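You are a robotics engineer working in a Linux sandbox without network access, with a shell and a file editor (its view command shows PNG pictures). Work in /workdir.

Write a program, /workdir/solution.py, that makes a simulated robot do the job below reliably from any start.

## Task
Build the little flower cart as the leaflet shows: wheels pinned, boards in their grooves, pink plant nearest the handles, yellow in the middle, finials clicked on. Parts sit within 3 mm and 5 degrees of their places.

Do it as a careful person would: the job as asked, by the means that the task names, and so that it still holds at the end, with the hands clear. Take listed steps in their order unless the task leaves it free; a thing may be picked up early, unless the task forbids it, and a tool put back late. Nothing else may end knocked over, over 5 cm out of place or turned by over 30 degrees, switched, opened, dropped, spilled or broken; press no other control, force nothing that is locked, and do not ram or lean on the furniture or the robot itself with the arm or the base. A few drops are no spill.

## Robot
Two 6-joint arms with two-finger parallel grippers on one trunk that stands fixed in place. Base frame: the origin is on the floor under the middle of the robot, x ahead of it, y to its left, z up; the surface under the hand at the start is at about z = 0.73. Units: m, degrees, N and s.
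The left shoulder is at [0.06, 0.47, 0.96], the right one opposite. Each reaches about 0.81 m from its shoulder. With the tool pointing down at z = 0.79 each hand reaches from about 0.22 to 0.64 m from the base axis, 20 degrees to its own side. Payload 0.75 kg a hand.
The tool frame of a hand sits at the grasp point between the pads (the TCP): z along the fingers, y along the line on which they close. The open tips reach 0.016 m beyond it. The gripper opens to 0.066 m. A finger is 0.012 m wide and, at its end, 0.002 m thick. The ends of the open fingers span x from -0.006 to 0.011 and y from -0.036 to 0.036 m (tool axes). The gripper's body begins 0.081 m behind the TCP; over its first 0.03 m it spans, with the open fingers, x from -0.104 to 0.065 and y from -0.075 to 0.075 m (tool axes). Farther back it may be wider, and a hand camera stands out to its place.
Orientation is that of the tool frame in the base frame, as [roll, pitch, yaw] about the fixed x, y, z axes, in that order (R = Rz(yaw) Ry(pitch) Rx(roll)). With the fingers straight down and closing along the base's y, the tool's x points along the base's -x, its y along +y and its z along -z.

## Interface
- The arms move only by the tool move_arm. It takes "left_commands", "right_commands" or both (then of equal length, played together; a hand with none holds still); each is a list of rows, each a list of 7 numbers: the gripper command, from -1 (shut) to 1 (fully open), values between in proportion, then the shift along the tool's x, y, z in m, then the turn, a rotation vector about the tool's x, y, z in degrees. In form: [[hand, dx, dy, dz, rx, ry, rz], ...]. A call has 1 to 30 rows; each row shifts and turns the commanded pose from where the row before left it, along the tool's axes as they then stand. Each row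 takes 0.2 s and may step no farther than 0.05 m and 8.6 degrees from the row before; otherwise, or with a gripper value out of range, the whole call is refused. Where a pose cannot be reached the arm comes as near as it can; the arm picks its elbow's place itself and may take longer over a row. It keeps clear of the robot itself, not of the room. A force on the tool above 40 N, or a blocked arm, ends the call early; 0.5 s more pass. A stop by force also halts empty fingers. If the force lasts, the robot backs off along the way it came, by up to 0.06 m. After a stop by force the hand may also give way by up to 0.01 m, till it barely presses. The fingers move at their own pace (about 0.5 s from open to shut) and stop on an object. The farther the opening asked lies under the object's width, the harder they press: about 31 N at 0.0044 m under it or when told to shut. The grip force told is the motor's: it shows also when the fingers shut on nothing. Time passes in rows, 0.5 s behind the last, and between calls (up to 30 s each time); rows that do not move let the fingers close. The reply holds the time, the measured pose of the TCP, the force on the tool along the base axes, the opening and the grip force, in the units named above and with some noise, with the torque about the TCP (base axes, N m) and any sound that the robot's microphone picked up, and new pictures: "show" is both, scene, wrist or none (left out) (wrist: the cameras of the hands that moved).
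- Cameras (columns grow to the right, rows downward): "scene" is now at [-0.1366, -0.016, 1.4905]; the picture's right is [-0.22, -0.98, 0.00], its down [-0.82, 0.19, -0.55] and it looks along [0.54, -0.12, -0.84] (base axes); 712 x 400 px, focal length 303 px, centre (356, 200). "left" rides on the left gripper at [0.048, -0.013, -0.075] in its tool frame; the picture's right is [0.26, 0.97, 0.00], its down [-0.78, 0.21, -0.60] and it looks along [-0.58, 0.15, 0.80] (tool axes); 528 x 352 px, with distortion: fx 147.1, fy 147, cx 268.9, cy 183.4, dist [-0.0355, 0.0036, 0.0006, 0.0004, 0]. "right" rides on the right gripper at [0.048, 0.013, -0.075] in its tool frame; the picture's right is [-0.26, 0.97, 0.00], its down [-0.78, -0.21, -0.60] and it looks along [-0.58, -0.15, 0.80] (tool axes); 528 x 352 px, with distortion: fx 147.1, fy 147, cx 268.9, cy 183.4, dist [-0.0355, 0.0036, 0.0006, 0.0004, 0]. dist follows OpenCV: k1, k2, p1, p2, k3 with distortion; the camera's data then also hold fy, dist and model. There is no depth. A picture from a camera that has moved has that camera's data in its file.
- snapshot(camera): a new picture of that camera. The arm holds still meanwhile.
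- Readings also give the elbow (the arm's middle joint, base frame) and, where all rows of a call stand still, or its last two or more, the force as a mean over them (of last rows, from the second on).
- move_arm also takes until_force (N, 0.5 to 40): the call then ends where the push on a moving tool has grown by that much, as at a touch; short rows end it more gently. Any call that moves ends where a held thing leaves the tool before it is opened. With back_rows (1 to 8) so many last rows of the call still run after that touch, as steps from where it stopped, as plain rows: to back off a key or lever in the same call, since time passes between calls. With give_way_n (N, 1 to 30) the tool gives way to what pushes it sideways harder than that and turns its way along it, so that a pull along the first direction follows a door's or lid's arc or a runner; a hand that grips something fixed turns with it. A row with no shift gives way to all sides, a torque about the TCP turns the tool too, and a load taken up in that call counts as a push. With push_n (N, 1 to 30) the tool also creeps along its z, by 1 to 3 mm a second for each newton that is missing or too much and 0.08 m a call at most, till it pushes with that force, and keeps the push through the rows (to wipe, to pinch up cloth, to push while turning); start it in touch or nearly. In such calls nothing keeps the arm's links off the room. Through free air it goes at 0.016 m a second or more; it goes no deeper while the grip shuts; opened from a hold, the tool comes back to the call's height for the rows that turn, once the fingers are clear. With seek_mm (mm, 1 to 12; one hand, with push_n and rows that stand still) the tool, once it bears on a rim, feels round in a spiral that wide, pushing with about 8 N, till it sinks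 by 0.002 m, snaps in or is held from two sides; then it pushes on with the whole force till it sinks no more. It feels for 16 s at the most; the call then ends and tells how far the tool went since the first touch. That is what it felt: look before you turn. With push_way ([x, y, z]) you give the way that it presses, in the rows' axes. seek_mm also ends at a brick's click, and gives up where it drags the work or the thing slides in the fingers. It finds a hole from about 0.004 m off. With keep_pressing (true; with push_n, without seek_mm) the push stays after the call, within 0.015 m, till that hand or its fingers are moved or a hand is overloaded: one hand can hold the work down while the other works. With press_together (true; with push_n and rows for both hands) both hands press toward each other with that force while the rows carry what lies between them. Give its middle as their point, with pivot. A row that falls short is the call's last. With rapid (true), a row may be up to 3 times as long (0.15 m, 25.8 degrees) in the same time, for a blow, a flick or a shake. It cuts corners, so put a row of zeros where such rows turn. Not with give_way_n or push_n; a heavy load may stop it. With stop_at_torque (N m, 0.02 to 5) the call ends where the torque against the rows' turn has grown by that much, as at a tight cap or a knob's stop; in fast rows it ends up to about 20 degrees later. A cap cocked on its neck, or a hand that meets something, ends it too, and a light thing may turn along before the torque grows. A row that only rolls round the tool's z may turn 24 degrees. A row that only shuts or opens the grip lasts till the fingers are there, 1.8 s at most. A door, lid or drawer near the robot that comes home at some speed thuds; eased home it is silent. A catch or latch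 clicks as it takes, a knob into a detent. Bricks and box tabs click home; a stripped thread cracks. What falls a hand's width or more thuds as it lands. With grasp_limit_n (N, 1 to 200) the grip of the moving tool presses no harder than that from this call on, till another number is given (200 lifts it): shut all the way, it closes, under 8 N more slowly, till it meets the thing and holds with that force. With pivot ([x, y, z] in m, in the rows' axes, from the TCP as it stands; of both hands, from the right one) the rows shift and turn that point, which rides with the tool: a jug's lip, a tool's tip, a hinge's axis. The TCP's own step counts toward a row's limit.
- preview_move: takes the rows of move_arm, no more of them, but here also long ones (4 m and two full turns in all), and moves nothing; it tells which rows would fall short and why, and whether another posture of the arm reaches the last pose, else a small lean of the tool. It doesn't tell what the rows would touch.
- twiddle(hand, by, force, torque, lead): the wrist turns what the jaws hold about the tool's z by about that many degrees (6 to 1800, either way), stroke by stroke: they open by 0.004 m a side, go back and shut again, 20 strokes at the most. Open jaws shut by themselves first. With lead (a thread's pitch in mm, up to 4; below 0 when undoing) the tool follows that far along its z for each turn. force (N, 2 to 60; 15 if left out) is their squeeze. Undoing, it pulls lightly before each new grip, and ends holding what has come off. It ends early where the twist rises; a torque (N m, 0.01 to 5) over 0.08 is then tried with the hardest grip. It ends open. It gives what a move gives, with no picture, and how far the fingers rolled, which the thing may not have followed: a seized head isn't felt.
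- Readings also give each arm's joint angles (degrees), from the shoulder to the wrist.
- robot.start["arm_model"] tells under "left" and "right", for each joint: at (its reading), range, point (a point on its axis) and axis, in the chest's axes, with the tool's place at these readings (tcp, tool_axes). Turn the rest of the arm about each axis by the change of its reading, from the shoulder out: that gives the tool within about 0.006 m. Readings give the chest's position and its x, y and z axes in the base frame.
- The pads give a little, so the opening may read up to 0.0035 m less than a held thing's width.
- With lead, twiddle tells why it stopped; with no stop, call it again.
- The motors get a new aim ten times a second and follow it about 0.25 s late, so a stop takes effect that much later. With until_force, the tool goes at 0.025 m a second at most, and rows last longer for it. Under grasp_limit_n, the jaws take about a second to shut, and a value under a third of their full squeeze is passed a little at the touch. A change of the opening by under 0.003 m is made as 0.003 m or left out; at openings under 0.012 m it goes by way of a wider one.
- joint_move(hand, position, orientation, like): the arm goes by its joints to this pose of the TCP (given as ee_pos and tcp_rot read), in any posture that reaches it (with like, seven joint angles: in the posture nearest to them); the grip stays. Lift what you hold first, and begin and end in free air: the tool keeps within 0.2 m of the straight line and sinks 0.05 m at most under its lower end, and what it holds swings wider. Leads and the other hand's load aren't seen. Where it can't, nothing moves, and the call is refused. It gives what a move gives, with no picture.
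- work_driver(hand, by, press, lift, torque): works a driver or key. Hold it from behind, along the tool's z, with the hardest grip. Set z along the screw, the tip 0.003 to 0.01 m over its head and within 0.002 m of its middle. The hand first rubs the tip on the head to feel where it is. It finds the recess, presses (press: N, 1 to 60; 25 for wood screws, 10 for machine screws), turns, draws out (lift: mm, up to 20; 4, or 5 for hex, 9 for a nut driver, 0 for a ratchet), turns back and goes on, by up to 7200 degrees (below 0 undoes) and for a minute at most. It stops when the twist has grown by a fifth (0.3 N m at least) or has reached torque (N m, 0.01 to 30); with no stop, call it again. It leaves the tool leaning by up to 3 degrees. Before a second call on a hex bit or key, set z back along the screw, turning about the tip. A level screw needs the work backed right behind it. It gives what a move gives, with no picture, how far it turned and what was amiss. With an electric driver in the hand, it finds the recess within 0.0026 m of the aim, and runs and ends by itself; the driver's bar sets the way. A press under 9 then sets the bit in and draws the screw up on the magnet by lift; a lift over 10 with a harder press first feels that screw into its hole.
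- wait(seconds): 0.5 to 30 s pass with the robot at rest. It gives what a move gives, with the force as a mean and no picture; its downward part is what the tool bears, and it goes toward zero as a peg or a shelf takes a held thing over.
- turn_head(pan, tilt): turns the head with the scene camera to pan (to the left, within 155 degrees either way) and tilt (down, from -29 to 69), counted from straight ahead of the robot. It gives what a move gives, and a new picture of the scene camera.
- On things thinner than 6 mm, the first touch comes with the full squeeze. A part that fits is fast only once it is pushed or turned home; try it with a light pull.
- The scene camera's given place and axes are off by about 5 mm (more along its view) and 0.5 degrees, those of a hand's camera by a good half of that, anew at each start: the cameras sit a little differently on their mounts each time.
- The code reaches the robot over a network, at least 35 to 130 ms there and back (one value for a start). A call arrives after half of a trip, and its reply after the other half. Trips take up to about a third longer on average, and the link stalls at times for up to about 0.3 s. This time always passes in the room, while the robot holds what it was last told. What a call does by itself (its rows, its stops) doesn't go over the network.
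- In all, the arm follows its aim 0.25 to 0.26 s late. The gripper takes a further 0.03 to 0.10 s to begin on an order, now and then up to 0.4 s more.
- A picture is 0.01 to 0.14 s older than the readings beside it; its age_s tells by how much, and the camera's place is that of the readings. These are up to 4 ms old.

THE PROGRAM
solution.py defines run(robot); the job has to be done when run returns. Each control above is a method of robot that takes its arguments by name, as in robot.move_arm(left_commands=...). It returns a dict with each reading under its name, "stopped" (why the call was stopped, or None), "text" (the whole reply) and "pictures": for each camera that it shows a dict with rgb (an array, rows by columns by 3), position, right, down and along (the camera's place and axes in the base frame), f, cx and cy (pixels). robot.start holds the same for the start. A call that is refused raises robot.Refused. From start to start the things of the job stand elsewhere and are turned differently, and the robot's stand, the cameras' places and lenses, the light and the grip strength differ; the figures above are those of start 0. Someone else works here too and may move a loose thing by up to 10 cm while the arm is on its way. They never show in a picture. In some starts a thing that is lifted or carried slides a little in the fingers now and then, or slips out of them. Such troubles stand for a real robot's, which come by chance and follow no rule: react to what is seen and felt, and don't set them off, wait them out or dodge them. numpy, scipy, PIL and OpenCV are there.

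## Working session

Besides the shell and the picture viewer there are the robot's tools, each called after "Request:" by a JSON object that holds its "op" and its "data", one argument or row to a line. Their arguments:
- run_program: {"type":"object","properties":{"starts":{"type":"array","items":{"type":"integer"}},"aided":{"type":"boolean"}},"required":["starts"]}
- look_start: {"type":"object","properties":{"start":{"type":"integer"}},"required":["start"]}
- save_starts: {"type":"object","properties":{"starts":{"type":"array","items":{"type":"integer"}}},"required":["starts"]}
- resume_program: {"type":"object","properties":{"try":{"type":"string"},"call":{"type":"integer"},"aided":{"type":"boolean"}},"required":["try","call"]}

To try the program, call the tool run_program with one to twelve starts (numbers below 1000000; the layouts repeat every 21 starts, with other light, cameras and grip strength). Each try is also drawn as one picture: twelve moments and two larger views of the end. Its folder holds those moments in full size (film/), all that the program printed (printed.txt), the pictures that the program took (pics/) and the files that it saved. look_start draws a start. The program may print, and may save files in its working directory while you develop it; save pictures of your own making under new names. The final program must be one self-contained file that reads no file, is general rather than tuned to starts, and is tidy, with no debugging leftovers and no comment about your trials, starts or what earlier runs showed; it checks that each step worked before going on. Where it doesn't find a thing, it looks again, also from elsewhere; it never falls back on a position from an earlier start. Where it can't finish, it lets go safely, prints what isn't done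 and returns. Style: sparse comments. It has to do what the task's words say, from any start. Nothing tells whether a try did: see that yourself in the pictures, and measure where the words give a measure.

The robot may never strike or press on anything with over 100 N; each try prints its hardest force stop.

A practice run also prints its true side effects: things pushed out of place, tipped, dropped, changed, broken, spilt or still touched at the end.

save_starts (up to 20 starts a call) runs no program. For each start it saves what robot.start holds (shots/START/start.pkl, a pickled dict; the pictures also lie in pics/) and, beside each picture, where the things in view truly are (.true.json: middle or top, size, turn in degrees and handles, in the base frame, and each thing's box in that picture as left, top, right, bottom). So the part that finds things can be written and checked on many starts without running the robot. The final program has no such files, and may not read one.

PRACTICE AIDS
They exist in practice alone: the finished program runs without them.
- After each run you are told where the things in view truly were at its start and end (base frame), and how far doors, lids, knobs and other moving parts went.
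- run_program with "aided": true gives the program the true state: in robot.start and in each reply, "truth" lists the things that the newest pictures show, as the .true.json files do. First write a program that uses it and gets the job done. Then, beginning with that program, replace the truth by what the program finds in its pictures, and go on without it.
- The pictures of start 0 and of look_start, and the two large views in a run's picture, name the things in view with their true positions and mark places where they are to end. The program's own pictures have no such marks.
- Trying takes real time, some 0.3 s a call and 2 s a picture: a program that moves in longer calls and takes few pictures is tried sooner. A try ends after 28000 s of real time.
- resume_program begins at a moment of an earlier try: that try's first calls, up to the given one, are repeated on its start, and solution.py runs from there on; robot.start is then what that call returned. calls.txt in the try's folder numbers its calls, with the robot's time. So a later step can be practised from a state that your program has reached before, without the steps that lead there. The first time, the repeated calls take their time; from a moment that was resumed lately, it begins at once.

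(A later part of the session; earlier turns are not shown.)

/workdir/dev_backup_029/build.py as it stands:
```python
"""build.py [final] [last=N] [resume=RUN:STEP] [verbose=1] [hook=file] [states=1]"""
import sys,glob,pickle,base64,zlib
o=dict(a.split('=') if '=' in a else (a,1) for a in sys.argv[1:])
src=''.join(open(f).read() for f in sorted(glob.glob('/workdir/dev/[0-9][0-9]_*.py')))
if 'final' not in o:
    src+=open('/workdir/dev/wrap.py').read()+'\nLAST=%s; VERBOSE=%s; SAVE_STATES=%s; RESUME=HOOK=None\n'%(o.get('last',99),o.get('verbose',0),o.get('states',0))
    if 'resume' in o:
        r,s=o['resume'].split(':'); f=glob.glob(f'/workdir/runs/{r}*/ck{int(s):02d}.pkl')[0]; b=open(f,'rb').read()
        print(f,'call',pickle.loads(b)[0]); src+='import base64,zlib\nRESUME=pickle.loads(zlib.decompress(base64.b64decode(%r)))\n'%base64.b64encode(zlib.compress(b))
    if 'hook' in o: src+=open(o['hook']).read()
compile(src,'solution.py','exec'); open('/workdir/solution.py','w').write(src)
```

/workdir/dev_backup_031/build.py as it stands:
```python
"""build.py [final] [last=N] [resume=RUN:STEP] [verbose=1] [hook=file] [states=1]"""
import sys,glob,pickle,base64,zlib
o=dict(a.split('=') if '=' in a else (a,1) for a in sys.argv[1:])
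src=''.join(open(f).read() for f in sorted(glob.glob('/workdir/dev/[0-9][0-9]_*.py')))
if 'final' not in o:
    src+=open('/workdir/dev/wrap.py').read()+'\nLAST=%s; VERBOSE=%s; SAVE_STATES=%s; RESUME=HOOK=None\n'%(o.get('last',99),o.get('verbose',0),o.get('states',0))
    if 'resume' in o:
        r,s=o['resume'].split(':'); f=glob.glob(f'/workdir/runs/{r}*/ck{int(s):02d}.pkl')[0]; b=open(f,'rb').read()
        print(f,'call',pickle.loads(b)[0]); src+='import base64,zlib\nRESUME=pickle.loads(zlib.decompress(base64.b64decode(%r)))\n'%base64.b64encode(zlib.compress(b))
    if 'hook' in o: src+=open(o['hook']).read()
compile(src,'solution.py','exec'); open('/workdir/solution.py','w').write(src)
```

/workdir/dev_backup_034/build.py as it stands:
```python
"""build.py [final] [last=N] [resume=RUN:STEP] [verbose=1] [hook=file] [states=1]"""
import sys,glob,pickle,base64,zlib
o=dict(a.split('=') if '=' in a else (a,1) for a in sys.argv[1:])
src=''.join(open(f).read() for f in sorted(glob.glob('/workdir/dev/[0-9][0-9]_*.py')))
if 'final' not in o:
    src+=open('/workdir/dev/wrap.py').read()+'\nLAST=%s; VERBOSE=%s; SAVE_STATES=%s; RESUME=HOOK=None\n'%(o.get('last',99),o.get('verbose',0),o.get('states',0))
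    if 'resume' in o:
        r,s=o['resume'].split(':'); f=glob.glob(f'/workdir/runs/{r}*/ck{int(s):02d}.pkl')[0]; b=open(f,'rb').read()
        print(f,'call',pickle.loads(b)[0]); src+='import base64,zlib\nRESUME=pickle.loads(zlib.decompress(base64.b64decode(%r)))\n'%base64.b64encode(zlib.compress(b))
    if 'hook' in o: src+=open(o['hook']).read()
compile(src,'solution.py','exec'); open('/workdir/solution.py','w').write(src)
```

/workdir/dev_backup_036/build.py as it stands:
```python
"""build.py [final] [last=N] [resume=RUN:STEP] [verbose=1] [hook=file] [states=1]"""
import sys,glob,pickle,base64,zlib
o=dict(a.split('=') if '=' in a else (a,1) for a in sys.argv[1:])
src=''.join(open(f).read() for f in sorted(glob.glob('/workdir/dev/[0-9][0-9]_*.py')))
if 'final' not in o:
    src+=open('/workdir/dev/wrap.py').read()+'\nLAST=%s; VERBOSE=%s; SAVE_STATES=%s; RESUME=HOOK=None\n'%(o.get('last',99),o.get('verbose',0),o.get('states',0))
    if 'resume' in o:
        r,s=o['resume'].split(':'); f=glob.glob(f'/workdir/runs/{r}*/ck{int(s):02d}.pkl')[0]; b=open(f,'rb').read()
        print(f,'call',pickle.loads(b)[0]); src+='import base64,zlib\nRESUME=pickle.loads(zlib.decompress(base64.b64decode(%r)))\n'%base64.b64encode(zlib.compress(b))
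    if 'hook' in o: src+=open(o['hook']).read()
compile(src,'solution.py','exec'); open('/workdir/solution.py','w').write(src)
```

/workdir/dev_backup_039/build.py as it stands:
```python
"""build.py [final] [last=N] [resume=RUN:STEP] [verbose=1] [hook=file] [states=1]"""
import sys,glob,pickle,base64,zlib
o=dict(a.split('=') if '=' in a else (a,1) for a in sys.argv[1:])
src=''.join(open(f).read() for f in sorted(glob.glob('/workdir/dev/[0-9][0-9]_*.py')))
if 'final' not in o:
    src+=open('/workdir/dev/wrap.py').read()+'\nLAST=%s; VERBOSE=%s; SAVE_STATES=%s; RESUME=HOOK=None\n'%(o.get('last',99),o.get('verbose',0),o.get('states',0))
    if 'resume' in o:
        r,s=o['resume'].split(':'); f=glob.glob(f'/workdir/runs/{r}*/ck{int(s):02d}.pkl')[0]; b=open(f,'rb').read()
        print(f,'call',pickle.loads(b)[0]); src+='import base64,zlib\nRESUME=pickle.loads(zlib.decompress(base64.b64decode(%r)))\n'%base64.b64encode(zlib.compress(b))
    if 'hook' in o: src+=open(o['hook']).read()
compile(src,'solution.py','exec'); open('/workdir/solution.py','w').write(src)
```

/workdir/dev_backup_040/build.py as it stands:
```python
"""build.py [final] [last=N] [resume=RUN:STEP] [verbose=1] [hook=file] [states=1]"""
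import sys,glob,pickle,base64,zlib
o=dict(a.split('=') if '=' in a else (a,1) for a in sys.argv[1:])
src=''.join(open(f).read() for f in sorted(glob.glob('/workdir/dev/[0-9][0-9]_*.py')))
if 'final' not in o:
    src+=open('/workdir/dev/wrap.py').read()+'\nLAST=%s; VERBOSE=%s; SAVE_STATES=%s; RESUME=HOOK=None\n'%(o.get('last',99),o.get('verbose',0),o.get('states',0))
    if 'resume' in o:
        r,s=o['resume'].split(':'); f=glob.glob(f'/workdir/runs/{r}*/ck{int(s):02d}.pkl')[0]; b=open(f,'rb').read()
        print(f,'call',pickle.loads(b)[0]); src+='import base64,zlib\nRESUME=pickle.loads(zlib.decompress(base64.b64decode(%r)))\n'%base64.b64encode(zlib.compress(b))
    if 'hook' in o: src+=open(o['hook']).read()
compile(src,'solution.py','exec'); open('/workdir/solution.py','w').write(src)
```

```bash
sleep 570; cat /tmp/mc1.txt | tail -n +13 | cut -c1-400; cat /tmp/mc2.txt | tail -n +13 | cut -c1-400
```

```text
104 ok  calls 1242 cpu 65 158 
    pi(540,-114) ye(276,-272) pu(502,-254) fi(553,379,-63) fi(328,521,-180) li(643,-295,R) li(671,-382,17) 
    ch:r0.2 wh:r0.2 wh:r1.4 li:r4.0 li:r0.7 TUG wheel rack [-21.7,-12.5] wh:r1.0 li:r1.9 li:r5.4 ta:l0.7 si:l0.2 si:l0.2 pi:r0.2 ye:r0.5 pu:r0.2 po:r0.9 po:r0.0 ca:l0.3 fi:l2.1 fi:l4.4
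105 ok  calls 1327 cpu 95 190 
    pi(417,-262) ye(336,-182) pu(304,-328) fi(583,399,-95) fi(464,327,-140) li(416,-328,-114) li(411,-112,34) 
    li:r0.5 ch:l0.1 wh:r1.4 TUG wheel rack [-65.,-37.5] wh:r2.0 wh:r0.5 li:r6.5 li:r0.7 li:r0.7 li:r4.8 ta:l0.7 si:l0.2 si:l0.2 pi:r0.3 ye:r0.4 pu:r0.5 po:r0.8 po:r0.0 ca:l1.4 fi:l1.9 fi:l2.4 TUG wheel rack [65.,37.5] wh:r1.7
106 ok  calls 1398 cpu 80 175 
    pi(350,-364) ye(250,-142) pu(422,-115) fi(339,-117,-109) fi(500,465,51) li(713,-353,117) li(493,-259,-123) 
    ye:r0.6 pu:r0.3 fi:r0.0 ch:l0.2 wh:r0.4 wh:r1.7 li:r5.4 li:r0.7 TUG wheel rack [12.5,21.7] wh:r1.9 li:r7.8 li:r4.7 ta:l0.7 si:l0.2 si:l0.2 pi:r0.5 ye:r0.4 pu:r0.3 po:r0.8 po:r0.2 ca:l1.7 fi:l1.8 fi:r0.5 fi:r1.8
107 ok  calls 1190 cpu 43 86 
    pi(470,-221) ye(532,-345) pu(245,-406) fi(559,529,-46) fi(509,455,-179) li(425,-343,-175) li(560,-229,R) 
    ch:l0.4 wh:r0.3 wh:r0.6 li:r0.4 li:r0.6 li:r4.8 ta:l0.7 si:l0.2 si:l0.3 pi:r0.2 ye:r0.2 pu:r0.8 po:r0.8 po:r0.1 ca:l2.2 fi:l2.1 fi:l2.6
114 ok  calls 1342 cpu 113 228 
    pi(391,-203) ye(270,-380) pu(436,-377) fi(768,426,29) fi(365,25,100) li(364,-392,-73) li(397,-257,9) 
    fi:l0.0 ch:r1.1 wh:r0.2 wh:r0.2 li:r4.9 li:r0.7 li:r0.8 li:r4.8 ta:l0.7 si:l0.2 si:l0.3 pi:r0.3 ye:r0.6 pu:r0.4 po:r0.9 po:r0.0 ca:l3.1 fi:l0.1 fi:l1.8 fi:l6.8 fi:l1.9
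115 ok  calls 1261 cpu 38 98 
    pi(390,-385) ye(381,-12) pu(448,-446) fi(430,119,142) fi(600,422,-87) li(668,-129,-9) li(518,-261,R) 
    ye:r0.4 fi:l0.3 ch:l1.1 wh:r0.2 wh:r0.2 li:r0.5 li:r10.7 li:r5.5 ta:l0.7 si:l0.1 si:l0.2 pi:r0.4 ye:r0.4 pu:r0.4 po:r0.9 po:r0.0 ca:l3.1 fi:l2.1 fi:l2.4
116 ok  calls 1337 cpu 102 233 
    pi(416,-302) ye(582,10) pu(455,-396) fi(303,101,-47) fi(520,91,-1) li(456,-335,-123) li(692,-275,90) 
    fi:l0.4 ch:r0.2 wh:r0.2 wh:r0.2 li:r8.1 li:r4.8 li:r0.7 pu:r0.6 li:r5.2 ta:l0.7 si:l0.2 si:l0.3 pi:r0.4 ye:l1.9 pu:r0.5 po:r0.9 po:r0.0 ca:l1.8 fi:l1.8 fi:l0.5 fi:l1.7
```

```bash
sleep 240; cat /tmp/mc1.txt | tail -n +25 | cut -c1-400; cat /tmp/mc2.txt | tail -n +22 | cut -c1-400; pgrep -fa mc.py; cd /workdir; python dev/build.py
```

```text
108 ok  calls 1432 cpu 52 148 
    pi(360,-340) ye(459,-194) pu(299,-287) fi(582,-52,-35) fi(468,496,-23) li(384,-236,160) li(406,-101,-29) 
    li:r0.6 ch:l0.2 ch:r0.3 wh:r0.6 TUG wheel rack [-50.,0.] wh:r1.2 wh:r0.5 li:r4.8 li:r0.7 li:r0.6 li:r4.8 ta:l0.7 si:l0.2 si:l0.3 pi:r0.5 ye:r0.2 pu:r0.5 po:r0.8 po:r0.0 TUG canopy [-86.6,-50.] ca:l4.2 ca:l1.8 fi:l1.8 fi:r7.3 fi:r1.8 TUG wheel rack [50.,0.] wh:r1.0
109 ok  calls 1333 cpu 62 115 
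    pi(431,-39) ye(353,-160) pu(286,-208) fi(657,407,-15) fi(363,175,-129) li(399,-197,-85) li(385,-325,-37) 
    pi:l0.5 ye:r0.6 fi:l0.6 ch:l0.4 wh:r0.2 wh:r0.5 li:r4.8 li:r0.7 li:r5.5 ta:l0.7 si:l0.2 si:l0.3 pi:l0.5 ye:r0.5 pu:r0.4 po:r0.8 po:r0.0 ca:l3.1 fi:l3.0 fi:l0.4 fi:l1.7
117 ok  calls 1452 cpu 211 319 
    pi(363,-203) ye(488,-264) pu(231,-20) fi(338,162,15) fi(639,-78,-81) li(427,-88,-62) li(465,-167,25) 
    pu:r0.7 fi:l0.1 li:r2.0 ch:r1.1 wh:r0.2 wh:r0.5 li:r0.5 li:r4.8 li:r0.7 li:r0.6 li:r4.8 ta:l0.6 si:l0.1 si:l0.2 pi:r0.3 ye:r0.2 pu:r0.5 po:r0.8 po:r0.0 ca:l3.1 fi:l0.1 fi:l1.8 fi:r8.4 fi:r1.8
```

Request:
{"op": "run_program", "data": {
  "starts": [20,41,62,78,68,70,73,74,75,82,85,90],
  "aided": true
}}

```text
start 20: the program ran to its end; ended at 2496 s after 1739 calls; force stops 0; side effects: none; picture: runs/043_start20/film.png
truly, at the start (base frame, m): cart chassis middle [0.412, 0.07, 0.777], turned -113.0 degrees; side board middle [0.39, 0.352, 0.755], turned -81.0 degrees; side board middle [0.439, 0.36, 0.755], turned -81.0 degrees; tail board middle [0.489, 0.367, 0.755], turned -81.0 degrees; cart wheel middle [0.555, -0.2, 0.782], turned -90.0 degrees; linch pin middle [0.438, -0.186, 0.736], turned 126.0 degrees; canopy pole middle [0.555, -0.31, 0.813], turned -90.0 degrees; cart wheel middle [0.615, -0.2, 0.782], turned -90.0 degrees; canopy pole middle [0.615, -0.31, 0.813], turned -90.0 degrees; striped canopy middle [0.651, 0.159, 0.754], turned -81.0 degrees; pink potted plant middle [0.375, -0.154, 0.766], turned -75.0 degrees; yellow potted plant middle [0.415, -0.278, 0.766], turned 90.0 degrees; purple potted plant middle [0.386, -0.382, 0.766], turned -15.0 degrees; ball finial middle [0.739, 0.462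, 0.739], turned -157.0 degrees; ball finial middle [0.743, 0.341, 0.739], turned -115.0 degrees; wheel rack middle [0.585, -0.245, 0.743], turned -90.0 degrees
truly, at the end (base frame, m): cart chassis middle [0.349, 0.021, 0.777], turned -89.0 degrees; side board middle [0.308, 0.001, 0.805], turned -89.0 degrees; side board middle [0.392, 0.001, 0.805], turned -89.0 degrees; tail board middle [0.348, 0.091, 0.805], turned 1.0 degrees; cart wheel middle [0.412, -0.039, 0.768], turned -89.0 degrees; canopy pole middle [0.35, -0.108, 0.863], turned -58.0 degrees; cart wheel middle [0.289, -0.04, 0.768], turned -89.0 degrees; linch pin middle [0.431, -0.038, 0.774], turned -150.0 degrees; striped canopy middle [0.349, 0.001, 0.907], turned -89.0 degrees; pink potted plant middle [0.35, 0.054, 0.822], turned -95.0 degrees; yellow potted plant middle [0.349, 0.0, 0.822], turned 72.0 degrees; purple potted plant middle [0.35, -0.052, 0.822], turned -43.0 degrees; ball finial middle [0.348, 0.11, 0.944], turned 130.0 degrees; ball finial middle [0.351, -0.109, 0.944], turned 141.0 degrees; flower dish middle [0.475, -0.55, 0.738], turned -90.0 degrees; leaflet middle [0.423, 0.791, 0.863], turned 180.0 degrees
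Trouble with fitting a linch pin: missed the linch pin
The flower cart is built.

start 41: the program ran to its end; ended at 2373 s after 1810 calls; force stops 0; side effects: none; picture: runs/043_start41/film.png
truly, at the start (base frame, m): cart chassis middle [0.412, 0.07, 0.777], turned -113.0 degrees; side board middle [0.39, 0.352, 0.755], turned -81.0 degrees; side board middle [0.439, 0.36, 0.755], turned -81.0 degrees; tail board middle [0.489, 0.367, 0.755], turned -81.0 degrees; cart wheel middle [0.555, -0.2, 0.782], turned -90.0 degrees; linch pin middle [0.438, -0.186, 0.736], turned 126.0 degrees; canopy pole middle [0.555, -0.31, 0.813], turned -90.0 degrees; cart wheel middle [0.615, -0.2, 0.782], turned -90.0 degrees; canopy pole middle [0.615, -0.31, 0.813], turned -90.0 degrees; striped canopy middle [0.651, 0.159, 0.754], turned -81.0 degrees; pink potted plant middle [0.375, -0.154, 0.766], turned -75.0 degrees; yellow potted plant middle [0.415, -0.278, 0.766], turned 90.0 degrees; purple potted plant middle [0.386, -0.382, 0.766], turned -15.0 degrees; ball finial middle [0.743, 0.341, 0.739], turned -115.0 degrees; board rack middle [0.439, 0.36, 0.739], turned -81.0 degrees; candelabra foot middle [0.505, -0.715, 0.789], turned -90.0 degrees
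truly, at the end (base frame, m): cart chassis middle [0.351, 0.021, 0.777], turned -91.0 degrees; side board middle [0.309, 0.001, 0.805], turned -91.0 degrees; side board middle [0.393, -0.001, 0.805], turned -91.0 degrees; cart wheel middle [0.412, -0.041, 0.768], turned -91.0 degrees; linch pin middle [0.269, -0.038, 0.774], turned 78.0 degrees; canopy pole middle [0.349, -0.108, 0.863], turned -53.0 degrees; cart wheel middle [0.288, -0.039, 0.768], turned -91.0 degrees; linch pin middle [0.431, -0.042, 0.774], turned -32.0 degrees; striped canopy middle [0.352, 0.001, 0.907], turned -91.0 degrees; pink potted plant middle [0.352, 0.054, 0.822], turned -99.0 degrees; yellow potted plant middle [0.351, 0.0, 0.822], turned 69.0 degrees; purple potted plant middle [0.35, -0.053, 0.822], turned -46.0 degrees; ball finial middle [0.354, 0.11, 0.944], turned -169.0 degrees; ball finial middle [0.35, -0.109, 0.944], turned 133.0 degrees; flower dish middle [0.475, -0.55, 0.738], turned -90.0 degrees; leaflet middle [0.423, 0.791, 0.863], turned 180.0 degrees
Trouble with fitting a linch pin: the linch pin is not where it was
The flower cart is built.

start 62: the program ran to its end; ended at 2734 s after 1950 calls; force stops 0; side effects: none; picture: runs/043_start62/film.png
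truly, at the start (base frame, m): cart chassis middle [0.412, 0.07, 0.777], turned -113.0 degrees; side board middle [0.39, 0.352, 0.755], turned -81.0 degrees; side board middle [0.439, 0.36, 0.755], turned -81.0 degrees; tail board middle [0.489, 0.367, 0.755], turned -81.0 degrees; cart wheel middle [0.555, -0.2, 0.782], turned -90.0 degrees; linch pin middle [0.438, -0.186, 0.736], turned 126.0 degrees; canopy pole middle [0.555, -0.31, 0.813], turned -90.0 degrees; cart wheel middle [0.615, -0.2, 0.782], turned -90.0 degrees; canopy pole middle [0.615, -0.31, 0.813], turned -90.0 degrees; striped canopy middle [0.651, 0.159, 0.754], turned -81.0 degrees; pink potted plant middle [0.375, -0.154, 0.766], turned -75.0 degrees; yellow potted plant middle [0.415, -0.278, 0.766], turned 90.0 degrees; purple potted plant middle [0.386, -0.382, 0.766], turned -15.0 degrees; wheel rack middle [0.585, -0.245, 0.743], turned -90.0 degrees; column sleeve middle [0.545, -0.435, 0.757], turned -90.0 degrees
truly, at the end (base frame, m): cart chassis middle [0.35, 0.019, 0.777], turned -89.0 degrees; side board middle [0.309, -0.003, 0.805], turned -89.0 degrees; side board middle [0.393, -0.001, 0.805], turned -89.0 degrees; tail board middle [0.349, 0.088, 0.805], turned 2.0 degrees; cart wheel middle [0.413, -0.04, 0.768], turned -89.0 degrees; canopy pole middle [0.353, -0.111, 0.863], turned -57.0 degrees; cart wheel middle [0.291, -0.043, 0.768], turned -89.0 degrees; linch pin middle [0.433, -0.04, 0.774], turned 178.0 degrees; striped canopy middle [0.351, -0.002, 0.907], turned -89.0 degrees; pink potted plant middle [0.35, 0.052, 0.822], turned 150.0 degrees; yellow potted plant middle [0.351, -0.002, 0.822], turned 154.0 degrees; purple potted plant middle [0.352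, -0.055, 0.822], turned -40.0 degrees; ball finial middle [0.349, 0.108, 0.944], turned 141.0 degrees; ball finial middle [0.354, -0.111, 0.944], turned 134.0 degrees; leaflet middle [0.423, 0.791, 0.863], turned 180.0 degrees; flower dish middle [0.475, -0.55, 0.738], turned -90.0 degrees
Trouble with fitting a linch pin: missed the linch pin
Trouble with fitting a pink plant: right arm: stopped in row 6 (right hand): the held thing left the tool; the commanded pose is now the measured one
The flower cart is built.

start 78: the program ran to its end; ended at 2092 s after 1655 calls; force stops 0; side effects: none; picture: runs/043_start78/film.png
truly, at the start (base frame, m): cart chassis middle [0.513, 0.014, 0.777], turned -91.0 degrees; side board middle [0.449, 0.309, 0.755], turned -84.0 degrees; side board middle [0.499, 0.315, 0.755], turned -84.0 degrees; tail board middle [0.548, 0.321, 0.755], turned -84.0 degrees; cart wheel middle [0.512, -0.202, 0.782], turned -84.0 degrees; linch pin middle [0.518, -0.262, 0.756], turned -84.0 degrees; canopy pole middle [0.524, -0.311, 0.813], turned -84.0 degrees; cart wheel middle [0.571, -0.195, 0.782], turned -84.0 degrees; canopy pole middle [0.583, -0.305, 0.813], turned -84.0 degrees; striped canopy middle [0.67, 0.185, 0.754], turned -90.0 degrees; pink potted plant middle [0.341, 0.012, 0.766], turned -152.0 degrees; yellow potted plant middle [0.39, -0.381, 0.766], turned -94.0 degrees; purple potted plant middle [0.328, -0.092, 0.766], turned 134.0 degrees; ball finial middle [0.374, 0.121, 0.739], turned -113.0 degrees; ball finial middle [0.368, 0.434, 0.739], turned -96.0 degrees; drip pan middle [0.45, -0.845, 0.736], turned -90.0 degrees
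truly, at the end (base frame, m): cart chassis middle [0.355, 0.023, 0.777], turned -89.0 degrees; side board middle [0.313, 0.001, 0.805], turned -89.0 degrees; side board middle [0.397, 0.003, 0.805], turned -89.0 degrees; cart wheel middle [0.417, -0.037, 0.768], turned -89.0 degrees; linch pin middle [0.275, -0.039, 0.774], turned -59.0 degrees; canopy pole middle [0.357, -0.107, 0.863], turned -51.0 degrees; cart wheel middle [0.294, -0.039, 0.768], turned -89.0 degrees; linch pin middle [0.437, -0.036, 0.774], turned -129.0 degrees; striped canopy middle [0.355, 0.002, 0.907], turned -89.0 degrees; pink potted plant middle [0.354, 0.055, 0.822], turned -162.0 degrees; yellow potted plant middle [0.356, 0.003, 0.822], turned -122.0 degrees; purple potted plant middle [0.356, -0.051, 0.822], turned 138.0 degrees; ball finial middle [0.357, -0.107, 0.944], turned 134.0 degrees; ball finial middle [0.353, 0.111, 0.944], turned 156.0 degrees; flower dish middle [0.475, -0.55, 0.738], turned -90.0 degrees; leaflet middle [0.423, 0.791, 0.863], turned 180.0 degrees
The flower cart is built.

start 68: the program ran to its end; ended at 2440 s after 1781 calls; force stops 0; side effects: none; picture: runs/043_start68/film.png
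truly, at the start (base frame, m): cart chassis middle [0.515, 0.126, 0.777], turned -90.0 degrees; side board middle [0.357, 0.44, 0.755], turned -118.0 degrees; side board middle [0.401, 0.416, 0.755], turned -118.0 degrees; tail board middle [0.445, 0.393, 0.755], turned -118.0 degrees; cart wheel middle [0.6, -0.107, 0.782], turned -98.0 degrees; linch pin middle [0.422, -0.125, 0.736], turned -10.0 degrees; canopy pole middle [0.584, -0.216, 0.813], turned -98.0 degrees; cart wheel middle [0.659, -0.115, 0.782], turned -98.0 degrees; canopy pole middle [0.644, -0.224, 0.813], turned -98.0 degrees; striped canopy middle [0.67, 0.285, 0.754], turned -90.0 degrees; pink potted plant middle [0.317, 0.018, 0.766], turned -172.0 degrees; yellow potted plant middle [0.342, -0.186, 0.766], turned 174.0 degrees; purple potted plant middle [0.339, 0.132, 0.766], turned 156.0 degrees; ball finial middle [0.544, 0.399, 0.739], turned -176.0 degrees; drip pan middle [0.45, -0.745, 0.736], turned -90.0 degrees; candelabra foot middle [0.505, -0.615, 0.789], turned -90.0 degrees
truly, at the end (base frame, m): cart chassis middle [0.348, 0.021, 0.777], turned -90.0 degrees; side board middle [0.306, 0.0, 0.805], turned 90.0 degrees; side board middle [0.39, 0.001, 0.805], turned 90.0 degrees; tail board middle [0.348, 0.09, 0.805], turned -180.0 degrees; cart wheel middle [0.41, -0.039, 0.768], turned -90.0 degrees; linch pin middle [0.43, -0.039, 0.774], turned 148.0 degrees; canopy pole middle [0.349, -0.109, 0.863], turned -83.0 degrees; cart wheel middle [0.287, -0.04, 0.768], turned -90.0 degrees; linch pin middle [0.268, -0.04, 0.774], turned -95.0 degrees; striped canopy middle [0.349, 0.0, 0.907], turned -90.0 degrees; pink potted plant middle [0.348, 0.052, 0.822], turned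 -165.0 degrees; yellow potted plant middle [0.348, 0.0, 0.822], turned -137.0 degrees; purple potted plant middle [0.348, -0.053, 0.822], turned 23.0 degrees; ball finial middle [0.349, 0.109, 0.944], turned -148.0 degrees; ball finial middle [0.35, -0.109, 0.944], turned 121.0 degrees; board rack middle [0.401, 0.416, 0.739], turned -118.0 degrees
Trouble with fitting a linch pin: right arm: it found no way there; nothing moved
The flower cart is built.

start 70: the program ran to its end; ended at 2049 s after 1686 calls; force stops 0; side effects: none; picture: runs/043_start70/film.png
truly, at the start (base frame, m): cart chassis middle [0.503, 0.069, 0.777], turned -91.0 degrees; side board middle [0.336, 0.399, 0.755], turned -102.0 degrees; side board middle [0.385, 0.389, 0.755], turned -102.0 degrees; tail board middle [0.434, 0.379, 0.755], turned -102.0 degrees; cart wheel middle [0.528, -0.178, 0.782], turned -57.0 degrees; canopy pole middle [0.587, -0.271, 0.813], turned -57.0 degrees; cart wheel middle [0.578, -0.146, 0.782], turned -57.0 degrees; canopy pole middle [0.638, -0.238, 0.813], turned -57.0 degrees; striped canopy middle [0.67, 0.235, 0.754], turned -90.0 degrees; pink potted plant middle [0.336, 0.017, 0.766], turned -122.0 degrees; yellow potted plant middle [0.321, -0.238, 0.766], turned -143.0 degrees; purple potted plant middle [0.326, -0.137, 0.766], turned -34.0 degrees; ball finial middle [0.438, 0.532, 0.739], turned -175.0 degrees; ball finial middle [0.64, 0.389, 0.739], turned -147.0 degrees; board rack middle [0.385, 0.389, 0.739], turned -102.0 degrees; wheel rack middle [0.577, -0.2, 0.743], turned -57.0 degrees
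truly, at the end (base frame, m): cart chassis middle [0.349, 0.017, 0.777], turned -91.0 degrees; side board middle [0.391, -0.004, 0.805], turned -91.0 degrees; side board middle [0.307, -0.004, 0.805], turned -91.0 degrees; cart wheel middle [0.41, -0.044, 0.769], turned 89.0 degrees; linch pin middle [0.268, -0.043, 0.774], turned -50.0 degrees; canopy pole middle [0.348, -0.113, 0.863], turned -29.0 degrees; cart wheel middle [0.287, -0.043, 0.768], turned 89.0 degrees; linch pin middle [0.429, -0.045, 0.774], turned 108.0 degrees; striped canopy middle [0.349, -0.004, 0.907], turned -91.0 degrees; pink potted plant middle [0.35, 0.05, 0.822], turned -112.0 degrees; yellow potted plant middle [0.348, -0.004, 0.822], turned 169.0 degrees; purple potted plant middle [0.348, -0.057, 0.822], turned 6.0 degrees; ball finial middle [0.35, 0.106, 0.944], turned 160.0 degrees; ball finial middle [0.348, -0.113, 0.944], turned 134.0 degrees; board rack middle [0.386, 0.389, 0.739], turned -102.0 degrees; flower dish middle [0.475, -0.5, 0.738], turned -90.0 degrees
The flower cart is built.

start 73: the program ran to its end; ended at 2035 s after 1552 calls; force stops 0; side effects: none; picture: runs/043_start73/film.png
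truly, at the start (base frame, m): cart chassis middle [0.554, 0.035, 0.777], turned -92.0 degrees; side board middle [0.493, 0.298, 0.755], turned -87.0 degrees; side board middle [0.543, 0.301, 0.755], turned -87.0 degrees; tail board middle [0.593, 0.304, 0.755], turned -87.0 degrees; cart wheel middle [0.593, -0.225, 0.782], turned -103.0 degrees; canopy pole middle [0.569, -0.332, 0.813], turned -103.0 degrees; cart wheel middle [0.652, -0.238, 0.782], turned -103.0 degrees; canopy pole middle [0.628, -0.345, 0.813], turned -103.0 degrees; striped canopy middle [0.72, 0.185, 0.754], turned -90.0 degrees; pink potted plant middle [0.371, -0.079, 0.766], turned 89.0 degrees; yellow potted plant middle [0.353, -0.187, 0.766], turned 82.0 degrees; purple potted plant middle [0.493, -0.296, 0.766], turned 130.0 degrees; ball finial middle [0.493, 0.481, 0.739], turned 101.0 degrees; ball finial middle [0.313, 0.11, 0.739], turned -128.0 degrees; wheel rack middle [0.613, -0.275, 0.743], turned -103.0 degrees; board rack middle [0.543, 0.301, 0.739], turned -87.0 degrees
truly, at the end (base frame, m): cart chassis middle [0.354, 0.026, 0.777], turned -89.0 degrees; side board middle [0.312, 0.005, 0.805], turned -89.0 degrees; side board middle [0.396, 0.005, 0.805], turned -89.0 degrees; cart wheel middle [0.417, -0.034, 0.768], turned -89.0 degrees; canopy pole middle [0.356, -0.104, 0.863], turned -69.0 degrees; cart wheel middle [0.292, -0.036, 0.769], turned -89.0 degrees; linch pin middle [0.435, -0.033, 0.774], turned 93.0 degrees; striped canopy middle [0.355, 0.006, 0.907], turned -89.0 degrees; pink potted plant middle [0.354, 0.058, 0.822], turned 101.0 degrees; yellow potted plant middle [0.354, 0.005, 0.822], turned 131.0 degrees; purple potted plant middle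 [0.354, -0.048, 0.822], turned 142.0 degrees; ball finial middle [0.353, 0.115, 0.944], turned 108.0 degrees; ball finial middle [0.356, -0.104, 0.944], turned 154.0 degrees; flower dish middle [0.525, -0.55, 0.738], turned -90.0 degrees; leaflet middle [0.473, 0.791, 0.863], turned 180.0 degrees; candelabra foot middle [0.555, -0.715, 0.789], turned -90.0 degrees
The flower cart is built.

start 74: the program ran to its end; ended at 2075 s after 1582 calls; force stops 0; side effects: none; picture: runs/043_start74/film.png
truly, at the start (base frame, m): cart chassis middle [0.509, 0.03, 0.777], turned -89.0 degrees; side board middle [0.471, 0.286, 0.755], turned -82.0 degrees; side board middle [0.52, 0.293, 0.755], turned -82.0 degrees; tail board middle [0.57, 0.3, 0.755], turned -82.0 degrees; cart wheel middle [0.559, -0.205, 0.782], turned -87.0 degrees; linch pin middle [0.478, -0.161, 0.736], turned -179.0 degrees; canopy pole middle [0.565, -0.315, 0.813], turned -87.0 degrees; cart wheel middle [0.618, -0.202, 0.782], turned -87.0 degrees; canopy pole middle [0.625, -0.312, 0.813], turned -87.0 degrees; striped canopy middle [0.67, 0.185, 0.754], turned -90.0 degrees; pink potted plant middle [0.361, 0.029, 0.766], turned -98.0 degrees; yellow potted plant middle [0.381, -0.165, 0.766], turned 118.0 degrees; purple potted plant middle [0.422, -0.373, 0.766], turned -39.0 degrees; ball finial middle [0.343, 0.25, 0.739], turned -165.0 degrees; ball finial middle [0.563, 0.487, 0.739], turned 113.0 degrees; board rack middle [0.52, 0.293, 0.739], turned -82.0 degrees
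truly, at the end (base frame, m): cart chassis middle [0.353, 0.025, 0.777], turned -90.0 degrees; side board middle [0.311, 0.004, 0.805], turned -90.0 degrees; side board middle [0.395, 0.004, 0.805], turned -90.0 degrees; cart wheel middle [0.415, -0.037, 0.768], turned -90.0 degrees; linch pin middle [0.434, -0.037, 0.774], turned 165.0 degrees; canopy pole middle [0.352, -0.105, 0.863], turned -58.0 degrees; cart wheel middle [0.291, -0.036, 0.769], turned -90.0 degrees; striped canopy middle [0.353, 0.004, 0.907], turned -90.0 degrees; pink potted plant middle [0.352, 0.056, 0.822], turned -109.0 degrees; yellow potted plant middle [0.352, 0.003, 0.822], turned 98.0 degrees; purple potted plant middle [0.352, -0.049, 0.822], turned 46.0 degrees; ball finial middle [0.353, 0.113, 0.944], turned 97.0 degrees; ball finial middle [0.352, -0.106, 0.944], turned 145.0 degrees; flower dish middle [0.475, -0.55, 0.738], turned -90.0 degrees; leaflet middle [0.422, 0.791, 0.863], turned -180.0 degrees; column sleeve middle [0.545, -0.435, 0.757], turned -90.0 degrees
The flower cart is built.

start 75: the program ran to its end; ended at 1915 s after 1520 calls; force stops 0; side effects: none; picture: runs/043_start75/film.png
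truly, at the start (base frame, m): cart chassis middle [0.523, 0.074, 0.777], turned 10.0 degrees; side board middle [0.439, 0.323, 0.755], turned -79.0 degrees; side board middle [0.488, 0.333, 0.755], turned -79.0 degrees; tail board middle [0.537, 0.342, 0.755], turned -79.0 degrees; cart wheel middle [0.568, -0.127, 0.782], turned -123.0 degrees; canopy pole middle [0.509, -0.22, 0.813], turned -123.0 degrees; cart wheel middle [0.618, -0.159, 0.782], turned -123.0 degrees; canopy pole middle [0.559, -0.252, 0.813], turned -123.0 degrees; striped canopy middle [0.732, 0.336, 0.754], turned 17.0 degrees; pink potted plant middle [0.495, -0.329, 0.766], turned 5.0 degrees; yellow potted plant middle [0.387, -0.268, 0.766], turned 22.0 degrees; purple potted plant middle [0.427, -0.17, 0.766], turned 59.0 degrees; ball finial middle [0.299, 0.383, 0.739], turned -133.0 degrees; drip pan middle [0.45, -0.795, 0.736], turned -90.0 degrees; drip pan middle [0.45, -0.877, 0.736], turned -90.0 degrees; candelabra foot middle [0.505, -0.665, 0.789], turned -90.0 degrees
truly, at the end (base frame, m): cart chassis middle [0.35, 0.02, 0.777], turned -90.0 degrees; side board middle [0.307, 0.0, 0.805], turned -90.0 degrees; side board middle [0.391, 0.0, 0.805], turned -90.0 degrees; tail board middle [0.35, 0.09, 0.805], turned 0.0 degrees; cart wheel middle [0.411, -0.041, 0.768], turned -90.0 degrees; linch pin middle [0.269, -0.04, 0.774], turned -61.0 degrees; canopy pole middle [0.349, -0.109, 0.863], turned -100.0 degrees; cart wheel middle [0.287, -0.041, 0.768], turned -90.0 degrees; linch pin middle [0.43, -0.041, 0.774], turned 58.0 degrees; striped canopy middle [0.35, 0.0, 0.907], turned -90.0 degrees; pink potted plant middle [0.349, 0.052, 0.822], turned 15.0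 degrees; yellow potted plant middle [0.349, 0.0, 0.822], turned 56.0 degrees; purple potted plant middle [0.349, -0.054, 0.822], turned 68.0 degrees; ball finial middle [0.35, 0.108, 0.944], turned 163.0 degrees; ball finial middle [0.349, -0.109, 0.944], turned 152.0 degrees; flower dish middle [0.475, -0.5, 0.738], turned -90.0 degrees
Trouble with fitting a yellow plant: the yellow plant is not where it was
The flower cart is built.

start 82: the program ran to its end; ended at 2480 s after 1823 calls; force stops 0; side effects: none; picture: runs/043_start82/film.png
truly, at the start (base frame, m): cart chassis middle [0.411, 0.082, 0.777], turned 33.0 degrees; side board middle [0.423, 0.367, 0.755], turned -99.0 degrees; side board middle [0.473, 0.359, 0.755], turned -99.0 degrees; tail board middle [0.522, 0.351, 0.755], turned -99.0 degrees; cart wheel middle [0.548, -0.211, 0.782], turned -93.0 degrees; canopy pole middle [0.541, -0.32, 0.813], turned -93.0 degrees; cart wheel middle [0.608, -0.214, 0.782], turned -93.0 degrees; canopy pole middle [0.601, -0.324, 0.813], turned -93.0 degrees; striped canopy middle [0.67, 0.185, 0.754], turned -90.0 degrees; pink potted plant middle [0.341, -0.248, 0.766], turned -172.0 degrees; yellow potted plant middle [0.345, -0.313, 0.766], turned 88.0 degrees; purple potted plant middle [0.378, -0.156, 0.766], turned 85.0 degrees; ball finial middle [0.722, 0.381, 0.739], turned 152.0 degrees; board rack middle [0.473, 0.359, 0.739], turned -99.0 degrees; wheel rack middle [0.575, -0.257, 0.743], turned -93.0 degrees
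truly, at the end (base frame, m): cart chassis middle [0.346, 0.021, 0.777], turned -90.0 degrees; side board middle [0.304, 0.001, 0.805], turned -90.0 degrees; side board middle [0.388, 0.001, 0.805], turned -90.0 degrees; cart wheel middle [0.408, -0.039, 0.768], turned -90.0 degrees; canopy pole middle [0.347, -0.109, 0.863], turned -58.0 degrees; cart wheel middle [0.285, -0.04, 0.768], turned -90.0 degrees; linch pin middle [0.427, -0.04, 0.774], turned -94.0 degrees; striped canopy middle [0.346, 0.0, 0.907], turned -90.0 degrees; pink potted plant middle [0.345, 0.054, 0.822], turned 143.0 degrees; yellow potted plant middle [0.347, 0.001, 0.822], turned 45.0 degrees; purple potted plant middle [0.347, -0.052, 0.822], turned 117.0 degrees; ball finial middle [0.346, 0.109, 0.944], turned 46.0 degrees; ball finial middle [0.347, -0.109, 0.944], turned 165.0 degrees; flower dish middle [0.475, -0.55, 0.738], turned -90.0 degrees; leaflet middle [0.423, 0.791, 0.863], turned 180.0 degrees; column sleeve middle [0.545, -0.435, 0.757], turned -90.0 degrees
The flower cart is built.

start 85: the program ran to its end; ended at 1859 s after 1491 calls; force stops 0; side effects: none; picture: runs/043_start85/film.png
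truly, at the start (base frame, m): cart chassis middle [0.512, 0.028, 0.777], turned -90.0 degrees; side board middle [0.473, 0.294, 0.755], turned -88.0 degrees; side board middle [0.523, 0.296, 0.755], turned -88.0 degrees; tail board middle [0.573, 0.298, 0.755], turned -88.0 degrees; cart wheel middle [0.606, -0.206, 0.782], turned -112.0 degrees; linch pin middle [0.583, -0.262, 0.756], turned -112.0 degrees; canopy pole middle [0.565, -0.308, 0.813], turned -112.0 degrees; cart wheel middle [0.662, -0.229, 0.782], turned -112.0 degrees; canopy pole middle [0.62, -0.331, 0.813], turned -112.0 degrees; striped canopy middle [0.67, 0.185, 0.754], turned -90.0 degrees; pink potted plant middle [0.362, -0.104, 0.766], turned 44.0 degrees; yellow potted plant middle [0.32, -0.336, 0.766], turned 90.0 degrees; purple potted plant middle [0.324, -0.193, 0.766], turned -1.0 degrees; ball finial middle [0.388, 0.384, 0.739], turned 123.0 degrees; ball finial middle [0.649, 0.417, 0.739], turned -56.0 degrees; board rack middle [0.523, 0.296, 0.739], turned -88.0 degrees
truly, at the end (base frame, m): cart chassis middle [0.347, 0.023, 0.777], turned -89.0 degrees; side board middle [0.305, 0.002, 0.805], turned -89.0 degrees; side board middle [0.389, 0.003, 0.805], turned -89.0 degrees; tail board middle [0.346, 0.092, 0.805], turned 1.0 degrees; cart wheel middle [0.409, -0.037, 0.768], turned -89.0 degrees; linch pin middle [0.267, -0.039, 0.774], turned -49.0 degrees; canopy pole middle [0.349, -0.107, 0.863], turned -80.0 degrees; cart wheel middle [0.286, -0.039, 0.768], turned -89.0 degrees; linch pin middle [0.428, -0.037, 0.774], turned 82.0 degrees; striped canopy middle [0.347, 0.002, 0.907], turned -89.0 degrees; pink potted plant middle [0.346, 0.055, 0.822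], turned 54.0 degrees; yellow potted plant middle [0.347, 0.002, 0.822], turned 40.0 degrees; purple potted plant middle [0.348, -0.051, 0.822], turned 60.0 degrees; ball finial middle [0.345, 0.111, 0.944], turned 154.0 degrees; ball finial middle [0.349, -0.107, 0.944], turned 129.0 degrees; flower dish middle [0.475, -0.55, 0.738], turned -90.0 degrees
The flower cart is built.

start 90: the program ran to its end; ended at 1947 s after 1539 calls; force stops 0; side effects: none; picture: runs/043_start90/film.png
truly, at the start (base frame, m): cart chassis middle [0.434, 0.073, 0.777], turned -90.0 degrees; side board middle [0.371, 0.382, 0.755], turned -127.0 degrees; side board middle [0.412, 0.352, 0.755], turned -127.0 degrees; tail board middle [0.452, 0.322, 0.755], turned -127.0 degrees; cart wheel middle [0.587, -0.213, 0.782], turned -73.0 degrees; canopy pole middle [0.619, -0.318, 0.813], turned -73.0 degrees; cart wheel middle [0.645, -0.195, 0.782], turned -73.0 degrees; canopy pole middle [0.676, -0.301, 0.813], turned -73.0 degrees; striped canopy middle [0.648, 0.175, 0.754], turned -87.0 degrees; pink potted plant middle [0.416, -0.116, 0.766], turned 127.0 degrees; yellow potted plant middle [0.373, -0.379, 0.766], turned -90.0 degrees; purple potted plant middle [0.257, -0.159, 0.766], turned -69.0 degrees; ball finial middle [0.559, -0.089, 0.739], turned 37.0 degrees; board rack middle [0.412, 0.352, 0.739], turned -127.0 degrees
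truly, at the end (base frame, m): cart chassis middle [0.36, 0.027, 0.777], turned -88.0 degrees; side board middle [0.319, 0.004, 0.805], turned 92.0 degrees; side board middle [0.403, 0.008, 0.805], turned 93.0 degrees; cart wheel middle [0.424, -0.031, 0.768], turned -88.0 degrees; canopy pole middle [0.365, -0.103, 0.863], turned -38.0 degrees; cart wheel middle [0.301, -0.037, 0.769], turned -88.0 degrees; linch pin middle [0.443, -0.031, 0.774], turned 60.0 degrees; striped canopy middle [0.361, 0.006, 0.907], turned -88.0 degrees; pink potted plant middle [0.358, 0.059, 0.822], turned 136.0 degrees; yellow potted plant middle [0.36, 0.006, 0.822], turned -123.0 degrees; purple potted plant middle [0.363, -0.047, 0.822], turned -126.0 degrees; ball finial middle [0.365, -0.104, 0.944], turned 154.0 degrees; ball finial middle [0.356, 0.115, 0.944], turned -148.0 degrees; flower dish middle [0.475, -0.55, 0.738], turned -90.0 degrees; leaflet middle [0.423, 0.791, 0.863], turned 180.0 degrees; board rack middle [0.411, 0.352, 0.739], turned -127.0 degrees
The flower cart is built.
```

```bash
cd /workdir && ls && ls runs | tail -20 && grep -n -i -E "miss|trouble|not where" runs/043_start20/log.txt runs/043_start62/log.txt runs/043_start41/log.txt | head -40
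```

```text
dev
dev_backup_029
dev_backup_031
dev_backup_034
dev_backup_036
dev_backup_039
dev_backup_040
layouts.txt
pics
runs
shots
solution.py
solution_run040.py
start0
040_start78
040_start79
040_start80
040_start81
040_start87
041_start20
041_start78
042_start20
043_start20
043_start41
043_start62
043_start68
043_start70
043_start73
043_start74
043_start75
043_start78
043_start82
043_start85
043_start90
runs/043_start20/log.txt:167:#563 929s RECOVER missed the linch pin
runs/043_start62/log.txt:179:#579 936s RECOVER missed the linch pin
runs/043_start41/log.txt:179:#580 893s RECOVER the linch pin is not where it was
```

```bash
cd /workdir && python dev/build.py final && wc solution.py && awk 'length>130' solution.py | head && cp solution.py solution_run044.py && cp -r dev dev_backup_044 && python -c "import solution" && sed -n 1,60p solution.py
```

```text
  2662  16572 132212 solution.py
"""Builds the flower cart: wheels, linch pins, boards, poles and plants, canopy, finials.

Every part has a solid model. The models are fitted to the edges in the pictures, which
gives the parts' places and the arms' true postures; all moves are planned on these models.
"""
import collections
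import contextlib
import functools
import heapq
import itertools

import cv2
import numpy as np
from scipy.spatial.transform import Rotation

MM = 0.001
DEG = np.pi / 180
TABLE = 0.73
EX, EY, EZ = np.eye(3)


def unit(v):
    v = np.asarray(v, float)
    return v / np.maximum(np.linalg.norm(v, axis=-1, keepdims=True), 1e-12)


def cross(a, b):
    a, b = np.asarray(a), np.asarray(b)
    return np.stack([a[..., 1] * b[..., 2] - a[..., 2] * b[..., 1], a[..., 2] * b[..., 0] - a[..., 0] * b[..., 2],
                     a[..., 0] * b[..., 1] - a[..., 1] * b[..., 0]], -1)


def skew(v):
    return np.array([[0, -v[2], v[1]], [v[2], 0, -v[0]], [-v[1], v[0], 0]])


def turn(rotvec):
    angle = np.linalg.norm(rotvec)
    if angle < 1e-12:
        return np.eye(3)
    k = skew(np.asarray(rotvec) / angle)
    return np.eye(3) + np.sin(angle) * k + (1 - np.cos(angle)) * k @ k


def rotvec(R):
    return Rotation.from_matrix(R[:3, :3]).as_rotvec()


def rx(deg):
    c, s = np.cos(deg * DEG), np.sin(deg * DEG)
    return np.array([[1, 0, 0], [0, c, -s], [0, s, c]])


def ry(deg):
    c, s = np.cos(deg * DEG), np.sin(deg * DEG)
    return np.array([[c, 0, s], [0, 1, 0], [-s, 0, c]])


def rz(deg):
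    c, s = np.cos(deg * DEG), np.sin(deg * DEG)
```

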